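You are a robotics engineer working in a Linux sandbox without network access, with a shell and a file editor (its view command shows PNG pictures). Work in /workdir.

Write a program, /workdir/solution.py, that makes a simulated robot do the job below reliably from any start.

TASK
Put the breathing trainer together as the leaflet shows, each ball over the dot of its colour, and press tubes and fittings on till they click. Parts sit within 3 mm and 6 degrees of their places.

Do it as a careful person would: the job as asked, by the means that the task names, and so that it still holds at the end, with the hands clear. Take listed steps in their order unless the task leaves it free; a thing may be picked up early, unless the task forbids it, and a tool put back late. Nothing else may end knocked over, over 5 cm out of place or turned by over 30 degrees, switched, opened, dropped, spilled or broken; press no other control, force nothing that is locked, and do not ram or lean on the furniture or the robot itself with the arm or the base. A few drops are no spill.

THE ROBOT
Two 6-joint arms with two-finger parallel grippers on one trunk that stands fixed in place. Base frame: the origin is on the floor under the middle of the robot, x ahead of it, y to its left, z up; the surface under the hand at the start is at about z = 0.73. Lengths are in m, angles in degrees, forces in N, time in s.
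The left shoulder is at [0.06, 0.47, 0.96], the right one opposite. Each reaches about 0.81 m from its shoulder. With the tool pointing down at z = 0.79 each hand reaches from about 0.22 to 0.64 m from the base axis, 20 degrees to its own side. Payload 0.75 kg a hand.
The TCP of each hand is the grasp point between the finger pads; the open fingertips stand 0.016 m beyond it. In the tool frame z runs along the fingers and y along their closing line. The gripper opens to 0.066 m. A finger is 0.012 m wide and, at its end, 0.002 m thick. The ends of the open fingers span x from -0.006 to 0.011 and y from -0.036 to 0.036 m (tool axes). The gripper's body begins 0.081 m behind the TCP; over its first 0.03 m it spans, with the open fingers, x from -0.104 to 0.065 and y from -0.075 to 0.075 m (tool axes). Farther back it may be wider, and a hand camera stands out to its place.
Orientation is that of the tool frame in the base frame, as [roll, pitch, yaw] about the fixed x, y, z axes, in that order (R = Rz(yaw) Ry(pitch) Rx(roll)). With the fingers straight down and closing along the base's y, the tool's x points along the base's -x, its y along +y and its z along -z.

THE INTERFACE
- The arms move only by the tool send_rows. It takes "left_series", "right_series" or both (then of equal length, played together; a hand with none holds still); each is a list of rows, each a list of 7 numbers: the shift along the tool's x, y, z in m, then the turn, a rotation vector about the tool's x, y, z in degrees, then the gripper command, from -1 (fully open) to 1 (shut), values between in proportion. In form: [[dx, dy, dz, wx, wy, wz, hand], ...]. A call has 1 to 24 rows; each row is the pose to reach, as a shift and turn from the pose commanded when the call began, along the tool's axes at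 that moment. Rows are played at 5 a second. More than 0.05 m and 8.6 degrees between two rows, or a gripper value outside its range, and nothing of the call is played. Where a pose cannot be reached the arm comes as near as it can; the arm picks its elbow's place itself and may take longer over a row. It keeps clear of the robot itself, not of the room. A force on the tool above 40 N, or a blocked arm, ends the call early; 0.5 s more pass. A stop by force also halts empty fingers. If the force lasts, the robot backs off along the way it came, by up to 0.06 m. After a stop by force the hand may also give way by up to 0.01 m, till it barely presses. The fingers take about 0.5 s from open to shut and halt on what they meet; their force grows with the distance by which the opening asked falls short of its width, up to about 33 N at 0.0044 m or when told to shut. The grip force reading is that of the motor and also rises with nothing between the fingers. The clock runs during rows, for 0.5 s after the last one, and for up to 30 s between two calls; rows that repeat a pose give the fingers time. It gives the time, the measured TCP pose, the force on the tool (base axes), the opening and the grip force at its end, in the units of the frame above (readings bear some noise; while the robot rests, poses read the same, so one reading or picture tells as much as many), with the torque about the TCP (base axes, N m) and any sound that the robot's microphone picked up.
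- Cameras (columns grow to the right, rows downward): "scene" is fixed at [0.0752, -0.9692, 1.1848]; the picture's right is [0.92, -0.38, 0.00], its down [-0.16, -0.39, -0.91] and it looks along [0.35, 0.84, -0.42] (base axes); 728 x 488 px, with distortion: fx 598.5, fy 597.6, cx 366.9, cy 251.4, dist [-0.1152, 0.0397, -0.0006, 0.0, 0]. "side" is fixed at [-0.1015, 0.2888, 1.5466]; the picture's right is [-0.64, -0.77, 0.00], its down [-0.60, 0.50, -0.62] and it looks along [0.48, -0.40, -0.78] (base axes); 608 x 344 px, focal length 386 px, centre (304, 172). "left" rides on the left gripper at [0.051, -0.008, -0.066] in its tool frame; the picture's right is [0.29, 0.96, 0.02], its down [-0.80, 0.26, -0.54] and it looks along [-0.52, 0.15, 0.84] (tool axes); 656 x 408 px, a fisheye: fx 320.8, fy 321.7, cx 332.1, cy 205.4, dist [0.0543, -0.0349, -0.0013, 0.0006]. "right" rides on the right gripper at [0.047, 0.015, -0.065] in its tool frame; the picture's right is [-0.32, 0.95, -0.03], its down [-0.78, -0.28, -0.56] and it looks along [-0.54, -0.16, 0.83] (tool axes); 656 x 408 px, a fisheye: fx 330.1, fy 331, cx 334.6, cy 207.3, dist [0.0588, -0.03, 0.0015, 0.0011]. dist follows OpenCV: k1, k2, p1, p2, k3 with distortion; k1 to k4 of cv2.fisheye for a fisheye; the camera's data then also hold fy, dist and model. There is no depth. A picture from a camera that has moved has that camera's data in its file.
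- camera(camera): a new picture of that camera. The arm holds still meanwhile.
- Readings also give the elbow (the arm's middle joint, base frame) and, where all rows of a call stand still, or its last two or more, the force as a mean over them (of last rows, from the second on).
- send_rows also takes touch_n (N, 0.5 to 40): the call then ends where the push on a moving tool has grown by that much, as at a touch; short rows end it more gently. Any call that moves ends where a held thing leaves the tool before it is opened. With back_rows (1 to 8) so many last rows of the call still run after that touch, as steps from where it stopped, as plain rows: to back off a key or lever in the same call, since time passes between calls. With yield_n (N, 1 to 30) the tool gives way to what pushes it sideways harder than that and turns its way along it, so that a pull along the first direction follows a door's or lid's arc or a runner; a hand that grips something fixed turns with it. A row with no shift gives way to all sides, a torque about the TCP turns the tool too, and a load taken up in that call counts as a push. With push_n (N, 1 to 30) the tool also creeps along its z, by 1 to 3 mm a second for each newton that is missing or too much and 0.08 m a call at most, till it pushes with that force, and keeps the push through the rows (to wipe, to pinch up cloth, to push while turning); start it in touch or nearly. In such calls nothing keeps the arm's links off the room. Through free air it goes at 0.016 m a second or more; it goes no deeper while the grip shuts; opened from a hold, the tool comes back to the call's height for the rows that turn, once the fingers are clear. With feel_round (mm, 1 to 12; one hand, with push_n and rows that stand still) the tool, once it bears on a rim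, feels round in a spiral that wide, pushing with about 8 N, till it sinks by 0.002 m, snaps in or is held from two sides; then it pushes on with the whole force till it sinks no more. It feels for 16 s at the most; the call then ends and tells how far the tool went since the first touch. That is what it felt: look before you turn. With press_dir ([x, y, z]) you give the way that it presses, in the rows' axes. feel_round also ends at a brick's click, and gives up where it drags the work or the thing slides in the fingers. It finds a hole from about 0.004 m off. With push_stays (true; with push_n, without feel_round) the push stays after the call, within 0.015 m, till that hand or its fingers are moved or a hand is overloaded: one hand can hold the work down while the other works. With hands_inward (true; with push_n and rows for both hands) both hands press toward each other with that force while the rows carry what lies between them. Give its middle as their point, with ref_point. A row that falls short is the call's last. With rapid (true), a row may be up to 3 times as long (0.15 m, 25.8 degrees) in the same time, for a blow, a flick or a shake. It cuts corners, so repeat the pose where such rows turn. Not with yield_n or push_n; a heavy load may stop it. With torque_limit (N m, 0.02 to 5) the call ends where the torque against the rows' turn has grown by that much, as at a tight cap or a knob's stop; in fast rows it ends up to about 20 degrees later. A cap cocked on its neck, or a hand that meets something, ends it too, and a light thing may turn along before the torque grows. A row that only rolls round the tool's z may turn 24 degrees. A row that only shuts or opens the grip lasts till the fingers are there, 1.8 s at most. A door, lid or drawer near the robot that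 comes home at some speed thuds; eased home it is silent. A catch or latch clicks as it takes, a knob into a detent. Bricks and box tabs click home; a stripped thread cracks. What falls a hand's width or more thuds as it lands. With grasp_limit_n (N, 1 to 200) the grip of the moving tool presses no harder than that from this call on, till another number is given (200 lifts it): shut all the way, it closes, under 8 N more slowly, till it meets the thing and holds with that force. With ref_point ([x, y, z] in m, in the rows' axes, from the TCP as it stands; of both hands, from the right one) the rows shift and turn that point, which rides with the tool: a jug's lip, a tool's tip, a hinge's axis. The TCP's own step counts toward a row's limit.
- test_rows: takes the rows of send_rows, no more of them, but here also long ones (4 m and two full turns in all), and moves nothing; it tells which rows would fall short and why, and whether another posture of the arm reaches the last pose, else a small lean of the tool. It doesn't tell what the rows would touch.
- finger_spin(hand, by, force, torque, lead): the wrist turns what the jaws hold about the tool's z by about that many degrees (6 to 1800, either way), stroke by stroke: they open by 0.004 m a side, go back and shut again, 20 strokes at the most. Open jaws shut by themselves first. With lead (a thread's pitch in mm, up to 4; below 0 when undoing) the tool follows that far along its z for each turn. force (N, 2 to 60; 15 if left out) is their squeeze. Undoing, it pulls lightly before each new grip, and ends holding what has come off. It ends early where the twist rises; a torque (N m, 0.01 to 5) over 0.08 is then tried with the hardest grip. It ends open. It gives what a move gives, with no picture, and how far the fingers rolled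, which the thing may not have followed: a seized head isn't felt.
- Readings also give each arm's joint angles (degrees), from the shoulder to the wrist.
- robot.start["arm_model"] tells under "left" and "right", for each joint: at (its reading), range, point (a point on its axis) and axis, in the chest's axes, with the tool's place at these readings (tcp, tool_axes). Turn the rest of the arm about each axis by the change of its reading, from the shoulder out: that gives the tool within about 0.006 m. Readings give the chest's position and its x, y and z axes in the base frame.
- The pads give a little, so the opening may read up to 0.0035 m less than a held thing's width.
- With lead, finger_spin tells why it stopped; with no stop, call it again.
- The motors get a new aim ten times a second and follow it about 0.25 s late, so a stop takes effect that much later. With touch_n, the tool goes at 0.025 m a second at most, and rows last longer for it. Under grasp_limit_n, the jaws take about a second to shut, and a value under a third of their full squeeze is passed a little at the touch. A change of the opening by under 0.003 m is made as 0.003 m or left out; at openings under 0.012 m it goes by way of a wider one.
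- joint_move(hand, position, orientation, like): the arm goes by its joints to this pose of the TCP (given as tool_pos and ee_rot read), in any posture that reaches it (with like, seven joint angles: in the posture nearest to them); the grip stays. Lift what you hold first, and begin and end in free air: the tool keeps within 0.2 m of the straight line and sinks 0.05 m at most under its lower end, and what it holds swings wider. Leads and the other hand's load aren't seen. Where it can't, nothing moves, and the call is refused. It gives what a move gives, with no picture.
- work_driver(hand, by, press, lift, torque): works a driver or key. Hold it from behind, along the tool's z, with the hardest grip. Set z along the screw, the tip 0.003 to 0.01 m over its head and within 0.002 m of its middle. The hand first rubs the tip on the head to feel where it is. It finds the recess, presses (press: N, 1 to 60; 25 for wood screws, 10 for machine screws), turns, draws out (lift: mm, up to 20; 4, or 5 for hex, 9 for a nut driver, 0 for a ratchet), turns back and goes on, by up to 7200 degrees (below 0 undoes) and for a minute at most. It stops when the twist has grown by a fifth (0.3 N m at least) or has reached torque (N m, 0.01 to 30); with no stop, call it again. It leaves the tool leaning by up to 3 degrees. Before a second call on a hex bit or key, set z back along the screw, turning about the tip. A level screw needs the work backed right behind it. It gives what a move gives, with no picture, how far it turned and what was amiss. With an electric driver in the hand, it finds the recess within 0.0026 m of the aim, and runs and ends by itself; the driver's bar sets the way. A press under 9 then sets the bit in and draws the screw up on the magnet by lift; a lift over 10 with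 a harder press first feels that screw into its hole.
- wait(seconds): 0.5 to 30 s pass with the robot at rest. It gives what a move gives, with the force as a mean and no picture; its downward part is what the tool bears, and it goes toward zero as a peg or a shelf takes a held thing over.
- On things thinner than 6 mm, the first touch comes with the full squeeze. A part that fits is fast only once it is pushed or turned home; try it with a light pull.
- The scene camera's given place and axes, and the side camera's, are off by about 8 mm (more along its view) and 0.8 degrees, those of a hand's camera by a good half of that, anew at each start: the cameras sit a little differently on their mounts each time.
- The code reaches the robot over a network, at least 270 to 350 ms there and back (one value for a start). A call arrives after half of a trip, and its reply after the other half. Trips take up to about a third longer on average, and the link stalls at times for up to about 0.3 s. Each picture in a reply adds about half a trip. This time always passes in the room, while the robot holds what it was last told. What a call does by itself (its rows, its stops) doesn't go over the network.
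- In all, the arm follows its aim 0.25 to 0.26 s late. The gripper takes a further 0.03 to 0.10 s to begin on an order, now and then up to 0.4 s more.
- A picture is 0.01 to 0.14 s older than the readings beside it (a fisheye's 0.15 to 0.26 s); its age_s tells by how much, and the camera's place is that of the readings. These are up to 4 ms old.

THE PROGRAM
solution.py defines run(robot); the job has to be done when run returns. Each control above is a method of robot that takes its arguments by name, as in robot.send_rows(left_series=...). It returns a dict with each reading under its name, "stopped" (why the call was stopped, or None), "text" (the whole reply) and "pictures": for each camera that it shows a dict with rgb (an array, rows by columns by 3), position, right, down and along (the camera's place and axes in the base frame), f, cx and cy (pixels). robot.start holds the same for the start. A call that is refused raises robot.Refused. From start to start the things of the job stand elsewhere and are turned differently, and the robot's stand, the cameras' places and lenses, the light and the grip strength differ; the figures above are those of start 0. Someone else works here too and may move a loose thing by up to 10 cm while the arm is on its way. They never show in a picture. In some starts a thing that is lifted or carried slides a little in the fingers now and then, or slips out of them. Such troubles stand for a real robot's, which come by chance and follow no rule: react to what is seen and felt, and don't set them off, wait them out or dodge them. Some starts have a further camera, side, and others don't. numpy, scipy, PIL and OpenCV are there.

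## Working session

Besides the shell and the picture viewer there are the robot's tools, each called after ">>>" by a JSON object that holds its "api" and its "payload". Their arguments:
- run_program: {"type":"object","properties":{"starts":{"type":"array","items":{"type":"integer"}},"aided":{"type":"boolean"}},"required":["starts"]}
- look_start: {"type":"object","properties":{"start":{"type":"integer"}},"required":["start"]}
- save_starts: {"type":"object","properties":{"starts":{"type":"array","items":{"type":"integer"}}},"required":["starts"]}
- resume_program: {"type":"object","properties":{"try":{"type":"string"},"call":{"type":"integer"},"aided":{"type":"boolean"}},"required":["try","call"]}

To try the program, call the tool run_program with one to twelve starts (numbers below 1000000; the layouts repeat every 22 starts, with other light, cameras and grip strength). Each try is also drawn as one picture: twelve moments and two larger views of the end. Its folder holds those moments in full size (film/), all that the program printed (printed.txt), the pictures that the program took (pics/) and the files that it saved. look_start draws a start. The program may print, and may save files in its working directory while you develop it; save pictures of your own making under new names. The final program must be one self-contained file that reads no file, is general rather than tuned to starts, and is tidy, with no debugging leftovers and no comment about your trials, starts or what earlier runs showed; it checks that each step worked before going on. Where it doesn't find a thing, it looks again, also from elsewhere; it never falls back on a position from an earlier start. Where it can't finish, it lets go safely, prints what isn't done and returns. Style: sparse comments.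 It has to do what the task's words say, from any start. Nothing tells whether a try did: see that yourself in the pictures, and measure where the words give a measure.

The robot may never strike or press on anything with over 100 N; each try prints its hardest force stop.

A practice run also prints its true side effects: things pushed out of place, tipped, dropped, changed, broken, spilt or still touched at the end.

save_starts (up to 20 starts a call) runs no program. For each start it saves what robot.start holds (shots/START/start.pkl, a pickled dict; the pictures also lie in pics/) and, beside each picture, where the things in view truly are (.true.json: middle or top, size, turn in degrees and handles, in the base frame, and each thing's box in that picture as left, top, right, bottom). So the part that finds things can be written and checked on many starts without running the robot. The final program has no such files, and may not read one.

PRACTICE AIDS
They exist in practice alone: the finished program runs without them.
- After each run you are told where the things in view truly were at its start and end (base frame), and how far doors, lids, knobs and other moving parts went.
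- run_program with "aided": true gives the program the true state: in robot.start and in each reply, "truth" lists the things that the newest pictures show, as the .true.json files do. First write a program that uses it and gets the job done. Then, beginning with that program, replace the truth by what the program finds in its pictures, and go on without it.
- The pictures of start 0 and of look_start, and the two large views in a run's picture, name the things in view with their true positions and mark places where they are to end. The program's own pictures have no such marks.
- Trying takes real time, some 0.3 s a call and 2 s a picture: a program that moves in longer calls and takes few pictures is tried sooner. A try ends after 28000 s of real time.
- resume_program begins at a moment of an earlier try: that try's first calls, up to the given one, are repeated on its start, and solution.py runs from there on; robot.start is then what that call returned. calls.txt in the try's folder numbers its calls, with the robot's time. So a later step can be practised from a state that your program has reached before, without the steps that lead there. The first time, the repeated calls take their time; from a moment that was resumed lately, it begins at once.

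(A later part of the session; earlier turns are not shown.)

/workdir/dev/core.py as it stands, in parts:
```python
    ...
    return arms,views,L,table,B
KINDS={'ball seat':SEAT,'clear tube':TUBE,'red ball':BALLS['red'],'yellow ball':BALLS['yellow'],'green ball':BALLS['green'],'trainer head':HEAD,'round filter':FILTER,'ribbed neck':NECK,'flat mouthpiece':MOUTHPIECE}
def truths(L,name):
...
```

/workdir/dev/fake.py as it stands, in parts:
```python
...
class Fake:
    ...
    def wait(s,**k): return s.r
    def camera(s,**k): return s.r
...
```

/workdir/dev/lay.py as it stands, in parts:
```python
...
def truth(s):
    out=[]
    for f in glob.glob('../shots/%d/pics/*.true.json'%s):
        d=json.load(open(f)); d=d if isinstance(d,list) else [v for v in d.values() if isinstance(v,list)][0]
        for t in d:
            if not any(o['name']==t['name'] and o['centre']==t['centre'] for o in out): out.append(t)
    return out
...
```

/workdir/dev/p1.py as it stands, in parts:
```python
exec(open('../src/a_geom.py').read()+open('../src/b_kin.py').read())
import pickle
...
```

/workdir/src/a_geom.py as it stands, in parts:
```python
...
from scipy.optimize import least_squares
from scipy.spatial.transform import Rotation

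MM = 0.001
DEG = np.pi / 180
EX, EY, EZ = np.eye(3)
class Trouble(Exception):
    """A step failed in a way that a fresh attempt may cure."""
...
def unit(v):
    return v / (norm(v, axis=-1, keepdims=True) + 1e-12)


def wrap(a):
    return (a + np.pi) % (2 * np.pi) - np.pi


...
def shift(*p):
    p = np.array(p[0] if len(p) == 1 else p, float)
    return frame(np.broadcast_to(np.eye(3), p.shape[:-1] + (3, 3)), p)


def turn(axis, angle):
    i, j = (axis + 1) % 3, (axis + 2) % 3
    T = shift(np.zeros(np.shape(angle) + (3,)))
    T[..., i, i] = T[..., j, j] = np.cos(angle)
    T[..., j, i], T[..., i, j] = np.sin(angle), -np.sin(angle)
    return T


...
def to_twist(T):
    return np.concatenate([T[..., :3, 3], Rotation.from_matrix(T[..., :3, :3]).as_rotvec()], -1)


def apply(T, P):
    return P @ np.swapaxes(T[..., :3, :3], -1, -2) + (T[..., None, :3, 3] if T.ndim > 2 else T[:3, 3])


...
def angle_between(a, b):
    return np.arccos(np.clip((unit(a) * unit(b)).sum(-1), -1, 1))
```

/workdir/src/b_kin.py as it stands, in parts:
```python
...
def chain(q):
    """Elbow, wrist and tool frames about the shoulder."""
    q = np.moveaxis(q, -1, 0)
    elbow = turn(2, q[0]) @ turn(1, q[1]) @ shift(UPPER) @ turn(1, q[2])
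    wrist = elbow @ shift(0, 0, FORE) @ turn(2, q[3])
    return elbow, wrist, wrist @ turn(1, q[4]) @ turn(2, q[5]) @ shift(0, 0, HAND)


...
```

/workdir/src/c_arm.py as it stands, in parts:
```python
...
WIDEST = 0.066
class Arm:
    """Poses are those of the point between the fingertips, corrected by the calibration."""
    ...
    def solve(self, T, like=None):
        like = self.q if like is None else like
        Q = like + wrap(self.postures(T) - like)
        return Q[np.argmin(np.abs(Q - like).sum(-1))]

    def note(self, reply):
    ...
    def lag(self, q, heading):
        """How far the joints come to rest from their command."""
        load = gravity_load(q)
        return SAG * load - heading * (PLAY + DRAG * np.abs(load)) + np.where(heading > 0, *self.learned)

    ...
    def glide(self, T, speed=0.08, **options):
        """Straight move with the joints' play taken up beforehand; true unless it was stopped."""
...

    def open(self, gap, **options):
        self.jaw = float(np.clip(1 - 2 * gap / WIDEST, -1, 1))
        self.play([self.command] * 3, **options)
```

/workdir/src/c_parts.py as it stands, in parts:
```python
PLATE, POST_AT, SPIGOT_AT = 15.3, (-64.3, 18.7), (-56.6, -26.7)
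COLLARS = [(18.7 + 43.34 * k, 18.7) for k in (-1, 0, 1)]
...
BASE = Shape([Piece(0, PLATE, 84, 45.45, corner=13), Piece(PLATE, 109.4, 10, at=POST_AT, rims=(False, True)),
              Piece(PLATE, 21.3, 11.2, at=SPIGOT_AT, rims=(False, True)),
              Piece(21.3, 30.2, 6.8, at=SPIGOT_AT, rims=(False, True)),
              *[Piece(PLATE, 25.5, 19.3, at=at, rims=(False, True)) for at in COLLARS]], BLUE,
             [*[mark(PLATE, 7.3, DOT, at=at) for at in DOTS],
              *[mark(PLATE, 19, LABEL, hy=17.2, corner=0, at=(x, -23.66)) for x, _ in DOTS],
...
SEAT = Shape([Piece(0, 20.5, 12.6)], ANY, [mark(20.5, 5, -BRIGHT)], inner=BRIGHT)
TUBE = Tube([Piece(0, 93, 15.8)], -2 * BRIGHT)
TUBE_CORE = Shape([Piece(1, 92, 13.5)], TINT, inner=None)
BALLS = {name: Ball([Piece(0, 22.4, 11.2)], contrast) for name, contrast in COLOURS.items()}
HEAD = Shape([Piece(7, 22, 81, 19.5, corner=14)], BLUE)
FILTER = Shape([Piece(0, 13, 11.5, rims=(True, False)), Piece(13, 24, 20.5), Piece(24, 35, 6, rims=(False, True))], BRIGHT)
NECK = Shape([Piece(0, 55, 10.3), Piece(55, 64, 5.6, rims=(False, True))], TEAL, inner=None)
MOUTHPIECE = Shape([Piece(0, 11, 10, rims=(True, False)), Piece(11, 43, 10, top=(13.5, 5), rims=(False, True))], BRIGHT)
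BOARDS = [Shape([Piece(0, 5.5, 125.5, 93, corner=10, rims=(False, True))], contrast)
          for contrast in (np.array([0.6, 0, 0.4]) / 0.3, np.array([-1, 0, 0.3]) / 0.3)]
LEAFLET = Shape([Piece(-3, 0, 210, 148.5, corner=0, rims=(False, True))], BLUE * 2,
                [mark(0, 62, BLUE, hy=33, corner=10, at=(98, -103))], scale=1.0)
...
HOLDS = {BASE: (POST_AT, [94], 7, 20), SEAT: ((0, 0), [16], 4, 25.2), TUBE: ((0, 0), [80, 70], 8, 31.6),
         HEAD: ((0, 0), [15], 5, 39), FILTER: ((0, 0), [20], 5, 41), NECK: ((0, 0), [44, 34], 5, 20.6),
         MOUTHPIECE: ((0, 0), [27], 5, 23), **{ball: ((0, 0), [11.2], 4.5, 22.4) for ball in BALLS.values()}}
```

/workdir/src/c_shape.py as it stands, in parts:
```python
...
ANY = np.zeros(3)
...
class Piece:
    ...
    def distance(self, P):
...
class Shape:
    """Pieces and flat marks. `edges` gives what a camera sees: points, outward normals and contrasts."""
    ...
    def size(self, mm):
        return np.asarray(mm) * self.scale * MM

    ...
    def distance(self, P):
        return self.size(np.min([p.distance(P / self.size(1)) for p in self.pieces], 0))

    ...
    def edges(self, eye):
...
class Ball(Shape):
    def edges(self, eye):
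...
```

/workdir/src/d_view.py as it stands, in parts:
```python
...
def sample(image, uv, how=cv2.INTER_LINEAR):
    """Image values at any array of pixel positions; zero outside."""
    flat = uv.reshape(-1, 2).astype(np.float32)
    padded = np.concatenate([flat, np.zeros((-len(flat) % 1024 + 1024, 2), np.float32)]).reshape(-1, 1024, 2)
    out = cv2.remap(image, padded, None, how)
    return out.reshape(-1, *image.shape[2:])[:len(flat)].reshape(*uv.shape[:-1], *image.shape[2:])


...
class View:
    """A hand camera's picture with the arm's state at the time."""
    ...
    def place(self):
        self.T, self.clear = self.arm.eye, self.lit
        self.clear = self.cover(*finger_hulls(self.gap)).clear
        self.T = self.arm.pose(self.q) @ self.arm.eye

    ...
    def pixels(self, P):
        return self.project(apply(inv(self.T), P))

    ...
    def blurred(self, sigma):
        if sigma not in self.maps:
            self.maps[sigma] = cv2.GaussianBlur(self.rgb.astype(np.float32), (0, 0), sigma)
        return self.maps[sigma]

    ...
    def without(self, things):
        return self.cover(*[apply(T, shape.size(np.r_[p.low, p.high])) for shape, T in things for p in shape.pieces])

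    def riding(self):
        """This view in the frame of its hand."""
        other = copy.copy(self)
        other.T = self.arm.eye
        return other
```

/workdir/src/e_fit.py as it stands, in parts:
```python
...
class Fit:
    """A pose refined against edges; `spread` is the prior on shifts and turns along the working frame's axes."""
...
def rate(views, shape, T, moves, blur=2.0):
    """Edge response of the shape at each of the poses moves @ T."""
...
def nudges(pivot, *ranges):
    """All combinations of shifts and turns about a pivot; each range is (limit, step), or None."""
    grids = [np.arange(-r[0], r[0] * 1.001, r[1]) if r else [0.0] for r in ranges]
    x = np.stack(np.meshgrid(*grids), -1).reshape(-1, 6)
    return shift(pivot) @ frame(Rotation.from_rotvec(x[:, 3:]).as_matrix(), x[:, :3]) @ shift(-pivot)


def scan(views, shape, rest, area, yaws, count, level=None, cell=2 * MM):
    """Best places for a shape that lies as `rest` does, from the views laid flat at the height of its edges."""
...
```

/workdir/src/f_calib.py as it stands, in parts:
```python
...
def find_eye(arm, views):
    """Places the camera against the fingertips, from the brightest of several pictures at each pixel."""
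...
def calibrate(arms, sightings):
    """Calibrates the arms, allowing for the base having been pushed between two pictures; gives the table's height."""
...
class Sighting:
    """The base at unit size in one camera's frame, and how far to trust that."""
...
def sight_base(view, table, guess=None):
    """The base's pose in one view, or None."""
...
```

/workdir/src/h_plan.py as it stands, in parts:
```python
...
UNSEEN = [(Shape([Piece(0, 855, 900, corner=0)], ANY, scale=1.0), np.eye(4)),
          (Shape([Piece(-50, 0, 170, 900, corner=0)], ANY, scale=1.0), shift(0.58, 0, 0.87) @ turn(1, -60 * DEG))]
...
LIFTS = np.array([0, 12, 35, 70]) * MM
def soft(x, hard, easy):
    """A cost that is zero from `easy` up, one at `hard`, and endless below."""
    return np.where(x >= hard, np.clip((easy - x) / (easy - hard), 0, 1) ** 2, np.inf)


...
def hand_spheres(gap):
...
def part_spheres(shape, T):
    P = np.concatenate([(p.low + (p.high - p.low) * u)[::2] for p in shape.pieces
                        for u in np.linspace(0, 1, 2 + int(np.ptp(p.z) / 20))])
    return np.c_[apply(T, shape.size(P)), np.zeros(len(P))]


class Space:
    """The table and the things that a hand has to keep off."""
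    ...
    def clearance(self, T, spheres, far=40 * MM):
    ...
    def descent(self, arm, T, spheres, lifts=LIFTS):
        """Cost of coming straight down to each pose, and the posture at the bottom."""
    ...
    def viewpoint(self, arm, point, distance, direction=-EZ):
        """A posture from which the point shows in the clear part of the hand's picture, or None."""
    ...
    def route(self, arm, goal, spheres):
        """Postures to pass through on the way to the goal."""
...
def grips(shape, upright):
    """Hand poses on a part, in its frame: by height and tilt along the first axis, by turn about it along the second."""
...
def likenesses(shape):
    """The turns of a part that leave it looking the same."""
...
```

```bash
cd /workdir && cat > src/g_find.py <<'E'


# ---------------------------------------------------------------- finding the loose parts

BOARD = 5.5 * MM
AREAS = {"left": ((0.19, 0.75), (-0.3, 0.5)), "right": ((0.19, 0.68), (-0.62, 0.1))}
RESTING = [15 * MM, 15 * MM, 2.5 * MM, 6 * DEG, 6 * DEG, 15 * DEG]
STILL = np.eye(4)[None]


def lying(shape, z):
    """On its side along x, with its own y axis upright."""
    T = turn(1, (97 if shape is MOUTHPIECE else 90) * DEG) @ turn(2, np.pi / 2)
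    return shift(0, 0, z - apply(T, shape.size(shape.corners))[:, 2].min()) @ shift(-shape.middle(T) * [1, 1, 0]) @ T


def guesses(views, shape, z, area, count):
    """Rough poses of the shape, for each way in which it may rest."""
    half, full = np.arange(0, 180, 6) * DEG, np.arange(0, 360, 10) * DEG
    up, top = shift(0, 0, z), z + shape.size(shape.height)
    if shape is TUBE:
        return (scan(views, TUBE_CORE, lying(TUBE, z), area, half, count, cell=3 * MM)
                + scan(views, TUBE, lying(TUBE, z), area, half, count) + scan(views, TUBE, up, area, [0.0], count, top))
    if shape in (NECK, MOUTHPIECE):
        return scan(views, shape, lying(shape, z), area, full, count)
    return scan(views, shape, up, area, half if shape is HEAD else [0.0], count, top if shape is SEAT else None)


def best_views(views, shape, T, count=4):
    def merit(view):
        eye = view.T[:3, 3] - shape.middle(T)
        shown = sample(view.clear, view.pixels(apply(T, shape.size(shape.corners[::3]))), cv2.INTER_NEAREST).mean()
        return shown ** 2 * unit(eye)[2] / norm(eye)
    ranked = sorted(((merit(v), k) for k, v in enumerate(views)), reverse=True)
    return [views[k] for m, k in ranked[:count] if m > 0.25 * ranked[0][0]]


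def colour_at(views, P):
    """The median log colour at some points."""
    seen = [sample(v.blurred(0.8), v.pixels(P))[sample(v.clear, v.pixels(P), cv2.INTER_NEAREST) > 0] for v in views]
    seen = np.concatenate(seen)
    return np.log(np.median(seen, 0) + 5) if len(seen) else np.zeros(3)


def colour_name(colour):
    r, g, b = colour
    if r - g > 0.6 and r - b > 0.5:
        return "red"
    if min(r, g) - b > 0.6 and abs(r - g) < 0.45:
        return "yellow"
    return "green" if g - r > 0.35 and g - b > 0.1 else None


def refine(views, shape, T, spread=RESTING, reaches=(5, 4, 3, 2, 2)):
    """The best fit near T, scored by the part's colour as well as its edges."""
    slides = np.arange(-8, 9, 4) * MM if shape is TUBE and abs(T[2, 2]) < 0.5 else [0]
    fit = max((Fit(views, shape, T @ shift(0, 0, s), spread, reaches) for s in slides), key=lambda f: f.score)
    if shape is TUBE and abs(T[2, 2]) < 0.5:
        fit.score += 0.3 * rate(views, TUBE_CORE, fit.T, STILL, 3.5)[0]
    elif shape is TUBE:
        fit.score += 0.15
    elif isinstance(shape, Ball):
        inside = shape.middle(fit.T) + 4 * MM * np.r_[np.eye(3), -np.eye(3)]
        fit.score *= BALLS.get(colour_name(colour_at(views, inside))) is shape
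    return fit


def overlap(a, b):
    (shape, T), (other, pose) = a, b
    spine = apply(T, shape.size(np.outer(np.linspace(0.15, 0.85, 8) * shape.height, EZ)))
    return other.distance(apply(inv(pose), spine)).min() < 4 * MM


def find_parts(views, wanted, table, area, taken):
    """Poses for as many of the wanted shapes as show, each in a place of its own."""
    fits = []
    for shape in dict.fromkeys(wanted):
        for T in guesses(views, shape, table + BOARD / 2, area, 3 * wanted.count(shape) + 3):
            near = best_views(views, shape, T)
            if near:
                fits.append((refine(near, shape, T), shape))
    found, wanted = [], list(wanted)
    for fit, shape in sorted(fits, key=lambda f: -f[0].score):
        thing = shape, fit.T
        if shape in wanted and fit.score > 0.4 and not any(overlap(thing, other) for other in taken + found):
            wanted.remove(shape)
            found.append(thing)
    return found


def find_fixtures(views, table):
    """The two boards and the leaflet."""
    found = []
    for shape, area in zip(BOARDS, (((0.28, 0.58), (-0.1, 0.34)), ((0.28, 0.6), (-0.54, -0.12)))):
        starts = scan(views, shape, shift(0, 0, table), area, np.arange(-36, 37, 2) * DEG, 3, cell=3 * MM)
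        fits = [Fit(views, shape, T, [10 * MM, 10 * MM, MM, 0.2 * DEG, 0.2 * DEG, 3 * DEG], (5, 3, 2)) for T in starts]
        found += [(shape, f.T) for f in sorted(fits, key=lambda f: -f.score)[:1] if f.score > 0.3]
    T = shift(0.61, -0.13, table) @ turn(2, -np.pi / 2) @ turn(0, 60 * DEG) @ shift(0, 0.1485, 0)
    moves = nudges(T[:3, 3], (0.13, 0.01), (0.225, 0.0125), None, None, None, (16 * DEG, 4 * DEG))
    T = moves[rate(views, LEAFLET, T, moves, 6.0).argmax()] @ T
    fit = Fit(views, LEAFLET, T, [20 * MM, 20 * MM, 3 * MM, 0.3 * DEG, DEG, 4 * DEG], (9, 6, 4, 3))
    return found + [(LEAFLET, fit.T) if fit.score > 0.35 else UNSEEN[1]]
E
cat > src/i_job.py <<'E'


# ---------------------------------------------------------------- the job

SURVEY = {"left": [(0.33, 0.27), (0.55, 0.30), (0.46, 0.15), (0.60, 0.08), (0.33, 0.02)],
          "right": [(0.32, -0.44), (0.50, -0.42), (0.50, -0.17), (0.33, -0.17)]}
STOCK = {"left": [SEAT] * 3 + [TUBE] * 3 + list(BALLS.values()), "right": [HEAD, FILTER, NECK, MOUTHPIECE]}


def raised(T, height):
    return shift(0, 0, height) @ T


class Job:
    def __init__(self, robot):
        self.robot = robot
        self.arms = [Arm(robot, side) for side in ("left", "right")]
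        self.table, self.base, self.busy = 0.73, None, None
        self.fixtures, self.loose, self.fitted = list(UNSEEN), [], []

    # ---- moving and looking

    def trainer(self):
        if self.base is None:
            return []
        return [(BASE, self.base), *[(shape, self.base @ home) for shape, home in self.fitted]]

    def space(self, but=None):
        return Space(self.table, [t for t in self.fixtures + self.loose + self.trainer() if t[1] is not but])

    def load(self, arm, gap=None):
        spheres = hand_spheres(arm.gap if gap is None else gap)
        return np.r_[spheres, part_spheres(*arm.held)] if arm.held else spheres

    def swing(self, arm, q, halvings=2):
        try:
            arm.swing(q)
        except self.robot.Refused:
            if not halvings:
                raise Trouble("the arm refused a move")
            self.swing(arm, (arm.q + q) / 2, halvings - 1)
            self.swing(arm, q, halvings - 1)
        if arm.stopped:
            raise Trouble("a move was stopped")

    def travel(self, arm, goal):
        for q in self.space().route(arm, goal, self.load(arm)):
            self.swing(arm, q)

    def park(self, arm):
        self.travel(arm, np.array([0.2 * np.sign(arm.shoulder[1, 3]), -0.2, 1.7, 0, 1.5, 0]))

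    def use(self, arm):
        """Gives the table to one arm."""
        if self.busy is not arm:
            self.park(next(a for a in self.arms if a is not arm))
            self.busy = arm

    def picture(self, arm):
        arm.note(self.robot.wait(seconds=0.5))
        return View(self.robot.camera(camera=arm.side)["pictures"][arm.side], arm)

    def look(self, arm, sights):
        """Pictures of (point, distance, direction) sights, as far as the arm can get them."""
        self.use(arm)
        views = []
        for sight in sights:
            q = self.space().viewpoint(arm, *sight)
            if q is not None:
                self.travel(arm, q)
                views.append(self.picture(arm))
        return views

    def overview(self, arm):
        return self.look(arm, [((*at, self.table), 0.34, (0.1, 0, -1)) for at in SURVEY[arm.side]])

    def survey(self):
        views = [View(self.robot.start["pictures"][arm.side], arm) for arm in self.arms]
        for arm in self.arms:
            views += self.overview(arm)
            find_eye(arm, [v for v in views if v.arm is arm])
            for view in views:
                view.place()
            fits = [f for f in (sight_base(v, self.table) for v in views) if f]
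            if not fits:
                raise Trouble("the base is not in sight")
            middle = raised(fits[-1].T, 30 * MM)[:3, 3]
            out = unit((middle - arm.shoulder[:3, 3]) * [1, 1, 0])
            ways = [a * out + b * np.cross(EZ, out) - EZ for a, b in ((0, 0), (0.7, 0), (0.4, 0.6), (0.4, -0.6))]
            views += self.look(arm, [(middle, 0.25, way) for way in ways])
        sightings = [Sighting(v, f) for v, f in ((v, sight_base(v, self.table)) for v in views) if f]
        self.table, self.base = calibrate(self.arms, sightings)
        for view in views:
            view.place()
        views = [v.without(self.trainer()) for v in views]
        self.fixtures = find_fixtures(views, self.table)
        for arm in self.arms:
            self.loose += find_parts([v for v in views if v.arm is arm], STOCK[arm.side], self.table,
                                     AREAS[arm.side], self.trainer() + self.loose)

    # ---- choosing grips

    def options(self, arm, thing):
        """For each kind of grip on a part: the part's pose, the hand's pose on it, and the cost of picking it so."""
        shape, pose = thing
        upright = pose[2, 2] > 0.7
        G, tilt = grips(shape, upright)
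        spheres = hand_spheres(min(shape.size(HOLDS[shape][3]) + 16 * MM, WIDEST))
        ends = [pose] + ([pose @ shift(0, 0, shape.size(shape.height)) @ turn(0, np.pi)] if shape is TUBE and not upright else [])
        for end in ends:
            T = end @ G
            cost = (angle_between(T[..., :3, 2], -EZ) / (50 * DEG)) ** 2 + (T[..., 2, 1] / 0.35) ** 2
            cost[cost > 4] = np.inf
            ok = np.isfinite(cost)
            cost[ok] += self.space().descent(arm, T[ok], spheres)[0]
            for k in np.nonzero(np.isfinite(cost.min(1)))[0]:
                for j in np.argsort(cost[k])[:1 if len(likenesses(shape)) > 2 else 4]:
                    if np.isfinite(cost[k, j]):
                        yield end, G[k, j], cost[k, j] + 0.4 * (tilt[k] / (60 * DEG)) ** 2

    def placing(self, arm, shape, grip, goal, but=None):
        """The cheapest of the like poses in which the part can be set down: cost, the part's pose and the posture."""
        poses = goal @ likenesses(shape)
        T = poses @ grip
        cost, q = self.space(but).descent(arm, T, hand_spheres(shape.size(HOLDS[shape][3]) + 7 * MM))
        cost += 0.3 * (angle_between(T[:, :3, 2], -EZ) / (60 * DEG)) ** 2 + 0.03 * np.nan_to_num(np.abs(q[:, 5]))
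        k = cost.argmin()
        return cost[k], poses[k], q[k]

    def choose(self, things, goal, arms):
        """The cheapest way to bring one of these things to the goal: arm, thing, its pose, the grip."""
        best = np.inf, None
        for arm, thing in itertools.product(arms, things):
            for end, grip, cost in sorted(self.options(arm, thing), key=lambda o: o[2]):
                if cost < best[0]:
                    cost += self.placing(arm, thing[0], grip, goal, thing[1])[0] + unseen(arm, thing[0], grip)
                    best = min(best, (cost, (arm, thing, end, grip)), key=lambda b: b[0])
        mark_('choose', cost=best[0])
        return best[1]

    # ---- picking

    def sight(self, view, shape, T, spread):
        moves = nudges(shape.middle(T), (10 * MM, 2 * MM), (10 * MM, 2 * MM), None, None, None, (6 * DEG, 6 * DEG))
        T = moves[rate([view], TUBE_CORE if shape is TUBE and T[2, 2] < 0.5 else shape, T, moves, 3.5).argmax()] @ T
        return refine([view], shape, T, spread, (7, 5, 3, 2, 2))

    def pick(self, arm, thing, pose, grip):
        shape = thing[0]
        width = shape.size(HOLDS[shape][3])
        self.use(arm)
        q = self.space().descent(arm, pose @ grip, hand_spheres(width + 16 * MM))[1]
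        self.travel(arm, arm.solve(raised(pose @ grip, LIFTS[-1]), q))
        for height in (LIFTS[-1], 30 * MM):
            if height < LIFTS[-1]:
                arm.reach(raised(pose @ grip, height), MM)
            view = self.picture(arm)
            fit = self.sight(view, shape, pose, [5 * MM, 5 * MM, 1.5 * MM, 3 * DEG, 3 * DEG, 10 * DEG])
            mark_('sight', shape=shape, T0=pose, T=fit.T, score=fit.score, arm=arm)
            if fit.score < 0.3:
                raise Trouble("the part is no longer there")
            pose = fit.T
            if height == LIFTS[-1]:
                arm.open(width + 16 * MM)
        arm.reach(raised(pose @ grip, 14 * MM), MM)
        arm.glide(pose @ grip, touch_n=5)
        mark_('down', T=pose @ grip, arm=arm)
        before = arm.pose()
        arm.open(0)
        mark_('shut', arm=arm)
        if not 0.55 * width < arm.gap < width + 3 * MM:
            arm.open(width + 16 * MM)
            arm.glide(raised(arm.pose(), LIFTS[-1]))
            raise Trouble("the grip missed")
        held = inv(before) @ pose
        arm.held = shape, centred(shape, held, grip)
        self.loose = [t for t in self.loose if t is not thing]
        arm.glide(raised(arm.pose(), LIFTS[-1]))

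    # ---- fitting

    def sight_trainer(self, view):
        fit = Fit([view], BASE, self.base, [3 * MM, 3 * MM, MM, 0.3 * DEG, 0.3 * DEG, 2 * DEG], (9, 6, 4, 3, 2, 2))
        mark_('base', shape=BASE, T0=self.base, T=fit.T, score=fit.score, seen=fit.seen, arm=view.arm)
        if fit.score < 0.35:
            raise Trouble("the base is no longer there")
        self.base = fit.T

    def sight_held(self, arm, view):
        shape, held = arm.held
        fit = Fit([view.riding()], shape, held, [1.5 * MM, 0.3 * MM, 1.5 * MM, 0.7 * DEG, 3 * DEG, 0.7 * DEG], (9, 6, 4, 3, 2, 2))
        mark_('held', shape=shape, T0=held, T=fit.T, score=fit.score, seen=fit.seen, arm=arm)
        if fit.score > 0.3:
            arm.held = shape, fit.T

    def insert(self, arm, home, entry):
        shape = arm.held[0]
        goal = home @ shift(0, 0, shape.size(entry)) if isinstance(shape, Ball) else home
        cost, pose, q = self.placing(arm, shape, inv(arm.held[1]), self.base @ goal)
        if not np.isfinite(cost):
            raise Trouble("the place is out of reach")
        goal = inv(self.base) @ pose

        def hand(height):
            return raised(self.base @ goal @ inv(arm.held[1]), height)

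        top = 0 if isinstance(shape, Ball) else shape.size(entry)
        self.travel(arm, arm.solve(hand(top + 45 * MM), q))
        for height in (top + 45 * MM, top + 15 * MM, top + 4 * MM):
            if height < top + 45 * MM:
                arm.reach(hand(height), 0.7 * MM)
            view = self.picture(arm)
            self.sight_held(arm, view)
            self.sight_trainer(view.without([(shape, arm.pose() @ arm.held[1])] + [t for t in self.trainer()[1:] if t[0] is not TUBE]))
        arm.reach(hand(top + 2 * MM), 0.5 * MM)
        press_test(self, arm, shape, hand)
        arm.held = None
        arm.open(arm.gap + 8 * MM)
        arm.glide(raised(arm.pose(), LIFTS[-1]))
        self.fitted.append((shape, home))
        arm.open(WIDEST)
        self.picture(arm)
        mark_('after', shape=shape, T=self.base @ home, arm=arm)

    # ---- the base

    def base_spots(self):
        """Free places for the base and their costs, the best first."""
        x, y, yaw = (a.ravel() for a in np.meshgrid(np.arange(0.28, 0.52, 0.01), np.arange(-0.26, 0.1, 0.01), np.arange(-90, 91, 10) * DEG))
        T = shift(np.c_[x, y, np.full(len(x), self.table)]) @ turn(2, yaw)
        known = np.concatenate([apply(pose, shape.size(shape.corners))[:, :2] for shape, pose in self.fixtures[:-1] + self.loose + self.trainer()])
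        hull = ConvexHull(known).equations
        rim = apply(T, BASE.size(BASE.pieces[0].low[::4]))
        cost = self.awkward(T) + soft(-(rim[..., :2] @ hull[:, :2].T + hull[:, 2]).max((1, 2)), -10 * MM, 0)
        ok = np.nonzero(np.isfinite(cost))[0]
        spheres = part_spheres(Shape(BASE.pieces[:1], ANY), np.eye(4))
        cost[ok] += soft(Space(0, self.fixtures + self.loose).clearance(T[ok], spheres), 6 * MM, 25 * MM)
        order = np.argsort(cost)[:np.isfinite(cost).sum()]
        return T[order], cost[order]

    def awkward(self, T):
        """How hard it would be to build the trainer with its base at these poses."""
        left, right = (arm.shoulder[:2, 3] for arm in self.arms)
        collars = apply(T, BASE.size(np.c_[COLLARS, [0] * 3]))[..., :2]
        fittings = apply(T, BASE.size([(*SPIGOT_AT, 0), (0, POST_AT[1], 0)]))[..., :2]
        far = np.maximum(norm(collars - left, axis=-1).max(-1), norm(fittings - right, axis=-1).max(-1))
        near = np.minimum(collars[..., 0].min(-1), fittings[..., 0].min(-1))
        yaw = np.arctan2(T[..., 1, 0], T[..., 0, 0])
        return (np.maximum(far - 0.57, 0) / 0.06) ** 2 + (np.maximum(0.29 - near, 0) / 0.04) ** 2 + (wrap(yaw - 10 * DEG) / (60 * DEG)) ** 2

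    def shift_base(self):
        """Carries the base by its post to where both hands can work on it; false if it is well enough where it is."""
        spots, costs = self.base_spots()
        keep = np.unique(np.r_[np.arange(40), np.geomspace(40, 3000, 80)].astype(int))
        spots, costs = spots[keep[keep < len(spots)]], costs[keep[keep < len(spots)]]
        best = self.awkward(self.base) - 0.5, None
        for arm in self.arms:
            for pose, grip, cost in self.options(arm, (BASE, self.base)):
                total = cost + costs + self.space(self.base).descent(arm, spots @ grip, hand_spheres(36 * MM))[0]
                if len(total) and total.min() < best[0]:
                    best = total.min(), (arm, grip, spots[total.argmin()])
        mark_('shift', now=self.awkward(self.base), then=best[0], T0=self.base, T=best[1] and best[1][2])
        if best[1] is None:
            return False
        arm, grip, spot = best[1]
        self.pick(arm, (BASE, self.base), self.base, grip)
        self.base = None
        T = spot @ inv(arm.held[1])
        q = self.space().descent(arm, T, hand_spheres(36 * MM))[1]
        self.travel(arm, arm.solve(raised(T, LIFTS[-1]), q))
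        arm.glide(raised(T, 15 * MM))
        self.sight_held(arm, self.picture(arm))
        arm.glide(raised(T, -2 * MM), touch_n=4)
        arm.held, self.base = None, spot
        arm.open(WIDEST)
        arm.glide(raised(arm.pose(), LIFTS[-1]))
        self.find_base(arm)
        return True

    def find_base(self, arm):
        for view in self.look(arm, [(raised(self.base, 30 * MM)[:3, 3], 0.25, -EZ)]):
            fit = sight_base(view, self.table)
            if fit:
                fit = Fit([view], BASE, fit.T, [5 * MM, 5 * MM, MM, 0.3 * DEG, 0.3 * DEG, 3 * DEG],
                          prior=shift(*fit.T[:2, 3], self.table) @ turn(2, np.arctan2(fit.T[1, 0], fit.T[0, 0])))
                mark_('base', shape=BASE, T0=self.base, T=fit.T, score=fit.score, seen=fit.seen, arm=arm)
                self.base = fit.T

    def steps(self):
        at = lambda xy, z: shift(BASE.size([*xy, z]))
        yield from ((SEAT, at(c, PLATE), 10.2) for c in COLLARS)
        yield from ((TUBE, at(c, PLATE), 20.5) for c in COLLARS)
        yield from ((BALLS[n], at(c, 34.5), 71) for n, c in zip(BALLS, COLLARS))
        yield HEAD, at((-1.1, 18.7), 102.4), 7
        yield FILTER, at(SPIGOT_AT, 21.3), 9
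        yield NECK, at(SPIGOT_AT, 45.3), 11
        yield MOUTHPIECE, at(SPIGOT_AT, 100.3), 9


def centred(shape, held, grip):
    """The part's pose in the hand once the closing fingers have centred and squared it."""
    planned = inv(grip)
    d = to_twist(held @ inv(planned))
    at = apply(held, apply(grip, -HOLDS[shape][2] * MM * EZ))
    return shift(at * [1, 0, 1]) @ turn(1, d[4]) @ shift(0, 0, HOLDS[shape][2] * MM) @ planned


def unseen(arm, shape, grip):
    """Cost of a grip that leaves the part's lower end out of the hand's picture."""
    x, y, z = apply(inv(arm.eye) @ inv(grip), np.zeros(3))
    return 1.5 * np.clip((abs(np.arctan2(y, z)) - 24 * DEG) / (10 * DEG), 0, 1)
E
python - <<'E'
p='src/a_geom.py'; s=open(p).read()
s=s.replace("from scipy.spatial.transform","from scipy.spatial import ConvexHull\nfrom scipy.spatial.transform")
open(p,'w').write(s)
p='src/c_arm.py'; s=open(p).read()
s=s.replace('''    def open(self''','''    def reach(self, T, tolerance):
        for _ in range(3):
            if not self.glide(T):
                raise Trouble("a move was stopped")
            if norm((self.pose() - T)[:2, 3]) < tolerance:
                break

    def open(self''')
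open(p,'w').write(s)
E
echo "a_geom.py b_kin.py c_arm.py c_shape.py c_parts.py d_view.py e_fit.py f_calib.py g_find.py h_plan.py i_job.py" > src/order.txt
cat > dev/log.py <<'E'

import pickle as _pk, time as _time, traceback as _tb
np.set_printoptions(precision=2, suppress=True, linewidth=200)
LOG = []
def name_of(shape):
    return next(k for k, v in [*globals().items(), *BALLS.items()] if v is shape)
class Logged:
    def __init__(s, r): s._r = r; s.start = r.start; s.Refused = r.Refused; LOG.append(dict(n='start', kw={}, r=dict(r.start))); s.truth = r.start.get('truth')
    def __getattr__(s, n):
        def call(**kw):
            try: r = getattr(s._r, n)(**kw)
            except s.Refused as e:
                LOG.append(dict(n=n, kw=kw, refused=str(e))); raise
            LOG.append(dict(n=n, kw=kw, r=dict(r)))
            if r.get('truth'): s.truth = r['truth']
            return r
        return call
def mark_(n, **kw):
    if 'shape' in kw: kw['shape'] = name_of(kw['shape'])
    if 'arm' in kw:
        a = kw.pop('arm'); kw.update(side=a.side, pose=a.pose(), gap=a.gap, scale=Shape.scale, cal={k: a.__dict__[k] for k in ('eye', 'offset', 'flex', 'root', 'tip')}, command=a.command.copy(), q=a.q.copy())
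    LOG.append(dict(n='mark', what=n, **kw))
def dump(): _pk.dump(LOG, open('log.pkl', 'wb'))
def run(robot):
    try: main(Logged(robot))
    except Exception: _tb.print_exc(limit=-3)
    dump()
E
cat > dev/x4.py <<'E'

def press_test(job, arm, shape, hand):
    rb = job.robot
    def rep(tag): mark_('press', tag=tag, shape=shape, goal=hand(0), text=arm.text, force=arm.force, arm=arm)
    rep('above')
    if isinstance(shape, Ball):
        arm.glide(hand(0), touch_n=3); rep('low'); return
    arm.glide(hand(-3 * MM), speed=0.012, touch_n=4); rep('touch')
    down = (chain(arm.command)[2][:3, :3].T @ -EZ).tolist()
    still = [[0, 0, 0, 0, 0, 0, 1]]
    for n in (10, 20, 28):
        try: arm.note(rb.send_rows(**{arm.side + '_series': still * 10}, push_n=n, press_dir=down)); rep('push%d' % n)
        except rb.Refused as e: print('refused', e)
    arm.command = arm.q - arm.lag(arm.q, arm.heading)
    if abs(arm.pose()[2, 3] - hand(0)[2, 3]) > 4 * MM:
        arm.note(rb.send_rows(**{arm.side + '_series': still * 4}, push_n=25, press_dir=down, feel_round=4)); rep('feel')
    arm.command = arm.q - arm.lag(arm.q, arm.heading)
    arm.note(rb.send_rows(**{arm.side + '_series': [[*(-1.5 * MM * np.array(down)), 0, 0, 0, 1]] * 2})); rep('ease')
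    arm.command = arm.q - arm.lag(arm.q, arm.heading)
def main(robot):
    job = Job(robot); job.survey()
    mark_('survey', loose=[(name_of(s), T) for s, T in job.loose], fixtures=[T for s, T in job.fixtures], table=job.table, base=job.base)
    print([name_of(s) for s, T in job.loose], len(job.fixtures))
    for k, (s, T) in enumerate(job.loose):
        if s is HEAD:
            t = [t for e in LOG for t in e.get('r', {}).get('truth') or [] if t['name'] == 'trainer head'][-1]
            if np.cos(t['yaw'] * DEG - np.arctan2(T[1, 0], T[0, 0])) < 0: job.loose[k] = s, T @ turn(2, np.pi)
    for _ in range(2):
        try:
            if not job.shift_base(): break
        except Trouble as e: print('base', e); job.find_base(job.busy)
    for shape, home, entry in job.steps():
        for attempt in range(2):
            arm = job.arms[shape in STOCK['right']]
            try:
                if not arm.held:
                    plan = job.choose([t for t in job.loose if t[0] is shape], job.base @ home @ shift(0, 0, shape.size(entry) * isinstance(shape, Ball)), [arm])
                    if plan is None: raise Trouble('no plan')
                    job.pick(*plan)
                job.insert(arm, home, entry); break
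            except Trouble as e:
                print(name_of(shape), e)
                if arm.held and arm.gap < 0.008: arm.held = None
                arm.glide(raised(arm.pose(), 30 * MM))
                if arm.held: job.find_base(arm); continue
                arm.open(WIDEST); want = list(STOCK[arm.side])
                for s, _ in job.fitted:
                    if s in want: want.remove(s)
                job.loose = [t for t in job.loose if t[0] not in STOCK[arm.side]] + find_parts([v.without(job.trainer()) for v in job.overview(arm)], want, job.table, AREAS[arm.side], job.trainer())
        if arm.held: break
        dump()
E
cat > mk.sh <<'E'
#!/bin/bash
cd /workdir; (cd src; cat $(cat order.txt)) > solution.py; for f in "$@"; do cat dev/$f.py >> solution.py; done; python -c "import ast;ast.parse(open('/workdir/solution.py').read())"
E
chmod +x mk.sh; ./mk.sh x4 log; cat dev/fake.py
```

```text
import pickle,sys,numpy as np
sys.path.insert(0,'/workdir')
class Fake:
    class Refused(Exception): pass
    def __init__(s,n):
        from lay import truth
        s.start=pickle.load(open('/workdir/shots/%d/start.pkl'%n,'rb')); s.start['truth']=truth(n); s.r=dict(s.start)
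    def joint_move(s,hand,position,orientation,like):
        s.r[hand+'_tool_pos']=position; s.r[hand+'_ee_rot']=orientation; s.r[hand+'_joint angles']=like; print(hand,np.round(position,2),np.round(like)); return s.r
    def wait(s,**k): return s.r
    def camera(s,**k): return s.r
if __name__=='__main__':
    import solution; solution.main(Fake(int(sys.argv[1])))
```

```bash
cd /workdir/dev && cat > dry.py <<'E'
from core import *
import lay,traceback
from multiprocessing import Pool
M=[]
def mark_(n,**k): M.append((n,k))
def name_of(shape): return next(k for k,v in [*globals().items(),*BALLS.items()] if v is shape)
class Fake:
    class Refused(Exception): pass
    def __init__(s,n): s.start=pickle.load(open('/workdir/shots/%d/start.pkl'%n,'rb')); s.r=dict(s.start); s.n=0
    def joint_move(s,hand,position,orientation,like):
        s.n+=1; s.r[hand+'_tool_pos']=position; s.r[hand+'_ee_rot']=orientation; s.r[hand+'_joint angles']=like; return s.r
def play(a,commands,**k):
    a.command=commands[-1]; a.q=a.command+a.lag(a.command,a.heading); a.gap=(1-a.jaw)/2*WIDEST
    if a.jaw>.99: a.gap=a.want
    return True
Arm.play=play; Arm.learn=lambda *a:None
def swing(a,q): a.q=q; a.command=q-a.lag(q,a.heading); a.robot.n+=1
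Arm.swing=swing
class V:
    def without(s,t): return s
class F:
    def __init__(s,T): s.T=T; s.score=1
Job.picture=lambda s,a:V(); Job.sight=lambda s,v,shape,T,sp:F(T); Job.sight_trainer=lambda *a:None; Job.sight_held=lambda *a:None; Job.find_base=lambda *a:None
def press_test(job,arm,shape,hand): arm.glide(hand(0))
def world(job,n,alt):
    tr=lay.truth(n); b=[t for t in tr if 'base' in t['name']][0]; Shape.scale=b['size'][0]/.168; job.table=b['foot_top_z'][0]
    job.base=shift(*b['centre'][:2],job.table)@turn(2,b['yaw']*DEG); job.fixtures=[]
    for sh,nm in zip(BOARDS,('white tube board','grey fittings board')):
        job.fixtures+=[(sh,shift(*t['centre'][:2],job.table)@turn(2,(t['yaw']+90)*DEG)) for t in tr if t['name']==nm][:1]
    job.fixtures.append((LEAFLET,shift(b['centre'][0]+.19,b['centre'][1]-.06,job.table)@turn(2,-np.pi/2)@turn(0,60*DEG)@shift(0,.1485,0)))
    for t in tr:
        if t['name'] in KINDS:
            sh=KINDS[t['name']]; R=turn(2,(t['yaw']+alt*90*(t['tilt']>45))*DEG)@(lying(sh,0) if t['tilt']>45 else np.eye(4))
            job.loose.append((sh,shift(t['centre']-sh.middle(R))@R))
def one(a):
    n,alt=a; M.clear(); job=Job(Fake(n)); t0=time.time(); out='%2d '%n
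    try:
        out+='v%d '%sum(len(job.overview(a)) for a in job.arms); world(job,n,alt)
        for a in job.arms: a.want=.02
        for _ in range(3):
            if not job.shift_base(): break
        sh=[k for m,k in M if m=='shift']; out+='base '+'>'.join('%.1f'%k['now'] for k in sh)+' (%.2f %.2f %d) '%(*job.base[:2,3],np.arctan2(job.base[1,0],job.base[0,0])/DEG)
        for shape,home,entry in job.steps():
            arm=job.arms[shape in STOCK['right']]; arm.want=shape.size(HOLDS[shape][3]); things=[t for t in job.loose if t[0] is shape]
            plan=job.choose(things,job.base@home@shift(0,0,shape.size(entry)*isinstance(shape,Ball)),[arm]) if things else None
            if plan is None: out+=name_of(shape)[:2]+('NONE ' if things else '- '); job.fitted.append((shape,home)); continue
            out+='%s%.1f/%d '%(name_of(shape)[0],M[-1][1]['cost'],angle_between(plan[3][:3,2],-EZ)/DEG)
            job.pick(*plan); job.insert(arm,home,entry)
    except Trouble as e: out+='TROUBLE %s %s'%(e,[f.name for f in traceback.extract_tb(e.__traceback__)][1:])
    return out+' n%d t%d'%(job.robot.n,time.time()-t0)
if __name__=='__main__':
    for r in Pool(2).imap(one,[(n,int(sys.argv[1])) for n in (map(int,sys.argv[2:]) if sys.argv[2:] else range(22))]): print(r)
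E
OMP_NUM_THREADS=1 timeout 550 python dry.py 0 2>&1 | tail -30
```

```text
multiprocessing.pool.RemoteTraceback: 
"""
Traceback (most recent call last):
  File "/workdir/dev/dry.py", line 41, in one
    if not job.shift_base(): break
           ~~~~~~~~~~~~~~^^
  File "/workdir/src/i_job.py", line 262, in shift_base
    mark_('shift', now=self.awkward(self.base), then=best[0], T0=self.base, T=best[1] and best[1][2])
    ^^^^^
NameError: name 'mark_' is not defined. Did you mean: 'mark'?
"""

The above exception was the direct cause of the following exception:

Traceback (most recent call last):
  File "/workdir/dev/dry.py", line 52, in <module>
    for r in Pool(2).imap(one,[(n,int(sys.argv[1])) for n in (map(int,sys.argv[2:]) if sys.argv[2:] else range(22))]): print(r)
             ~~~~~~~~~~~~^^^^^^^^^^^^^^^^^^^^^^^^^^^^^^^^^^^^^^^^^^^^^^^^^^^^^^^^^^^^^^^^^^^^^^^^^^^^^^^^^^^^^^^^^^^^
NameError: name 'mark_' is not defined
```

```bash
cd /workdir/dev && sed -i 's/^from core import \*/exec(open("core.py").read())/' dry.py && OMP_NUM_THREADS=1 timeout 550 python dry.py 0 2>&1 | tail -30
```

```text
 0 v9 base 18.7>3.0 (0.33 -0.16 20) SENONE SENONE SENONE TUNONE TUNONE TUNONE reNONE yeNONE grNONE H0.0/0 F0.1/10 N6.1/99 MONONE  n20 t5
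 1 v9 base 0.8 (0.42 -0.03 19) SENONE SENONE SENONE TUNONE TUNONE TUNONE reNONE yeNONE grNONE H0.1/10 F0.1/10 NENONE MONONE  n15 t5
 2 v9 base 3.4 (0.46 -0.07 14) SENONE SENONE SENONE TUNONE TUNONE TUNONE reNONE yeNONE grNONE H0.2/10 F0.1/10 NENONE MONONE  n15 t4
 3 v9 base 10.4 (0.42 -0.07 171) SENONE SENONE SENONE TUNONE TUNONE TUNONE reNONE yeNONE grNONE H0.0/0 FINONE NENONE MONONE  n14 t3
 4 v9 base 2.0 (0.43 -0.07 54) SENONE SENONE SENONE TUNONE TUNONE TUNONE reNONE yeNONE grNONE H0.1/10 F0.1/10 NENONE MONONE  n16 t4
 5 v9 base 1.9>0.5 (0.36 -0.07 20) SENONE SENONE SENONE TUNONE TUNONE TUNONE reNONE yeNONE grNONE H0.1/0 F0.1/10 N1.2/50 MONONE  n19 t5
 6 v9 base 10.5 (0.48 -0.08 -51) SENONE SENONE SENONE TUNONE TUNONE TUNONE reNONE yeNONE grNONE HENONE F0.1/10 NENONE MONONE  n13 t4
 7 v9 base 14.1>0.4 (0.34 -0.07 40) SENONE S1.6/0 SENONE TUNONE TUNONE TUNONE reNONE yeNONE grNONE H0.0/0 F0.1/10 N2.2/50 MONONE  n26 t4
 8 v9 base 9.1>0.2 (0.33 -0.07 20) SENONE S1.9/0 SENONE TUNONE TUNONE TUNONE reNONE yeNONE grNONE H0.0/0 F0.1/10 N1.9/50 MONONE  n23 t5
 9 v9 base 0.3 (0.40 -0.03 35) SENONE S1.9/0 SENONE TUNONE TUNONE TUNONE reNONE yeNONE grNONE H0.1/10 F0.1/10 NENONE MONONE  n22 t5
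10 v9 base 13.4 (0.51 -0.01 -176) SENONE SENONE SENONE TUNONE TUNONE TUNONE reNONE yeNONE grNONE HENONE FINONE NENONE MONONE  n11 t5
11 v9 base 12.6 (0.50 -0.13 104) SENONE SENONE SENONE TUNONE TUNONE TUNONE reNONE yeNONE grNONE H0.1/0 FINONE NENONE MONONE  n14 t3
12 v9 base 14.5>2.4 (0.32 -0.15 20) SENONE SENONE SENONE TUNONE TUNONE TUNONE reNONE yeNONE grNONE H0.0/0 F0.1/10 N1.7/50 MONONE  n21 t5
13 v9 base 16.6>0.4 (0.35 -0.08 29) SENONE SENONE SENONE TUNONE TUNONE TUNONE reNONE yeNONE grNONE H0.0/0 F0.1/10 N1.9/60 MONONE  n19 t5
14 v9 base 6.8 (0.45 -0.03 -85) SENONE SENONE SENONE TUNONE TUNONE TUNONE reNONE yeNONE grNONE H0.5/20 FINONE NENONE MONONE  n14 t5
15 v9 base 1.8 (0.45 -0.05 48) SENONE SENONE SENONE TUNONE TUNONE TUNONE reNONE yeNONE grNONE H0.1/10 F0.1/10 NENONE MONONE  n15 t6
16 v9 base 11.4 (0.41 0.02 -170) SENONE S1.2/0 S0.9/0 TUNONE TUNONE TUNONE reNONE yeNONE grNONE H0.7/20 FINONE NENONE MONONE  n20 t5
17 v9 base 8.4 (0.53 -0.04 -19) SENONE SENONE SENONE TUNONE TUNONE TUNONE reNONE yeNONE grNONE HENONE FINONE NENONE MONONE  n11 t6
18 v9 base 12.1 (0.51 -0.04 159) SENONE SENONE SENONE TUNONE TUNONE TUNONE reNONE yeNONE grNONE H1.2/30 FINONE NENONE MONONE  n13 t5
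19 v9 base 3.7>0.3 (0.36 -0.06 29) SENONE SENONE SENONE TUNONE TUNONE TUNONE reNONE yeNONE grNONE H0.0/0 F0.1/10 NENONE MONONE  n17 t4
20 v9 base 10.6 (0.49 -0.05 -127) SENONE SENONE SENONE TUNONE TUNONE TUNONE reNONE yeNONE grNONE H0.3/20 FINONE NENONE MONONE  n14 t5
21 v9 base 4.3 (0.49 -0.02 92) SENONE SENONE SENONE TUNONE TUNONE TUNONE reNONE yeNONE grNONE H0.6/20 FINONE NENONE MONONE  n14 t4
```

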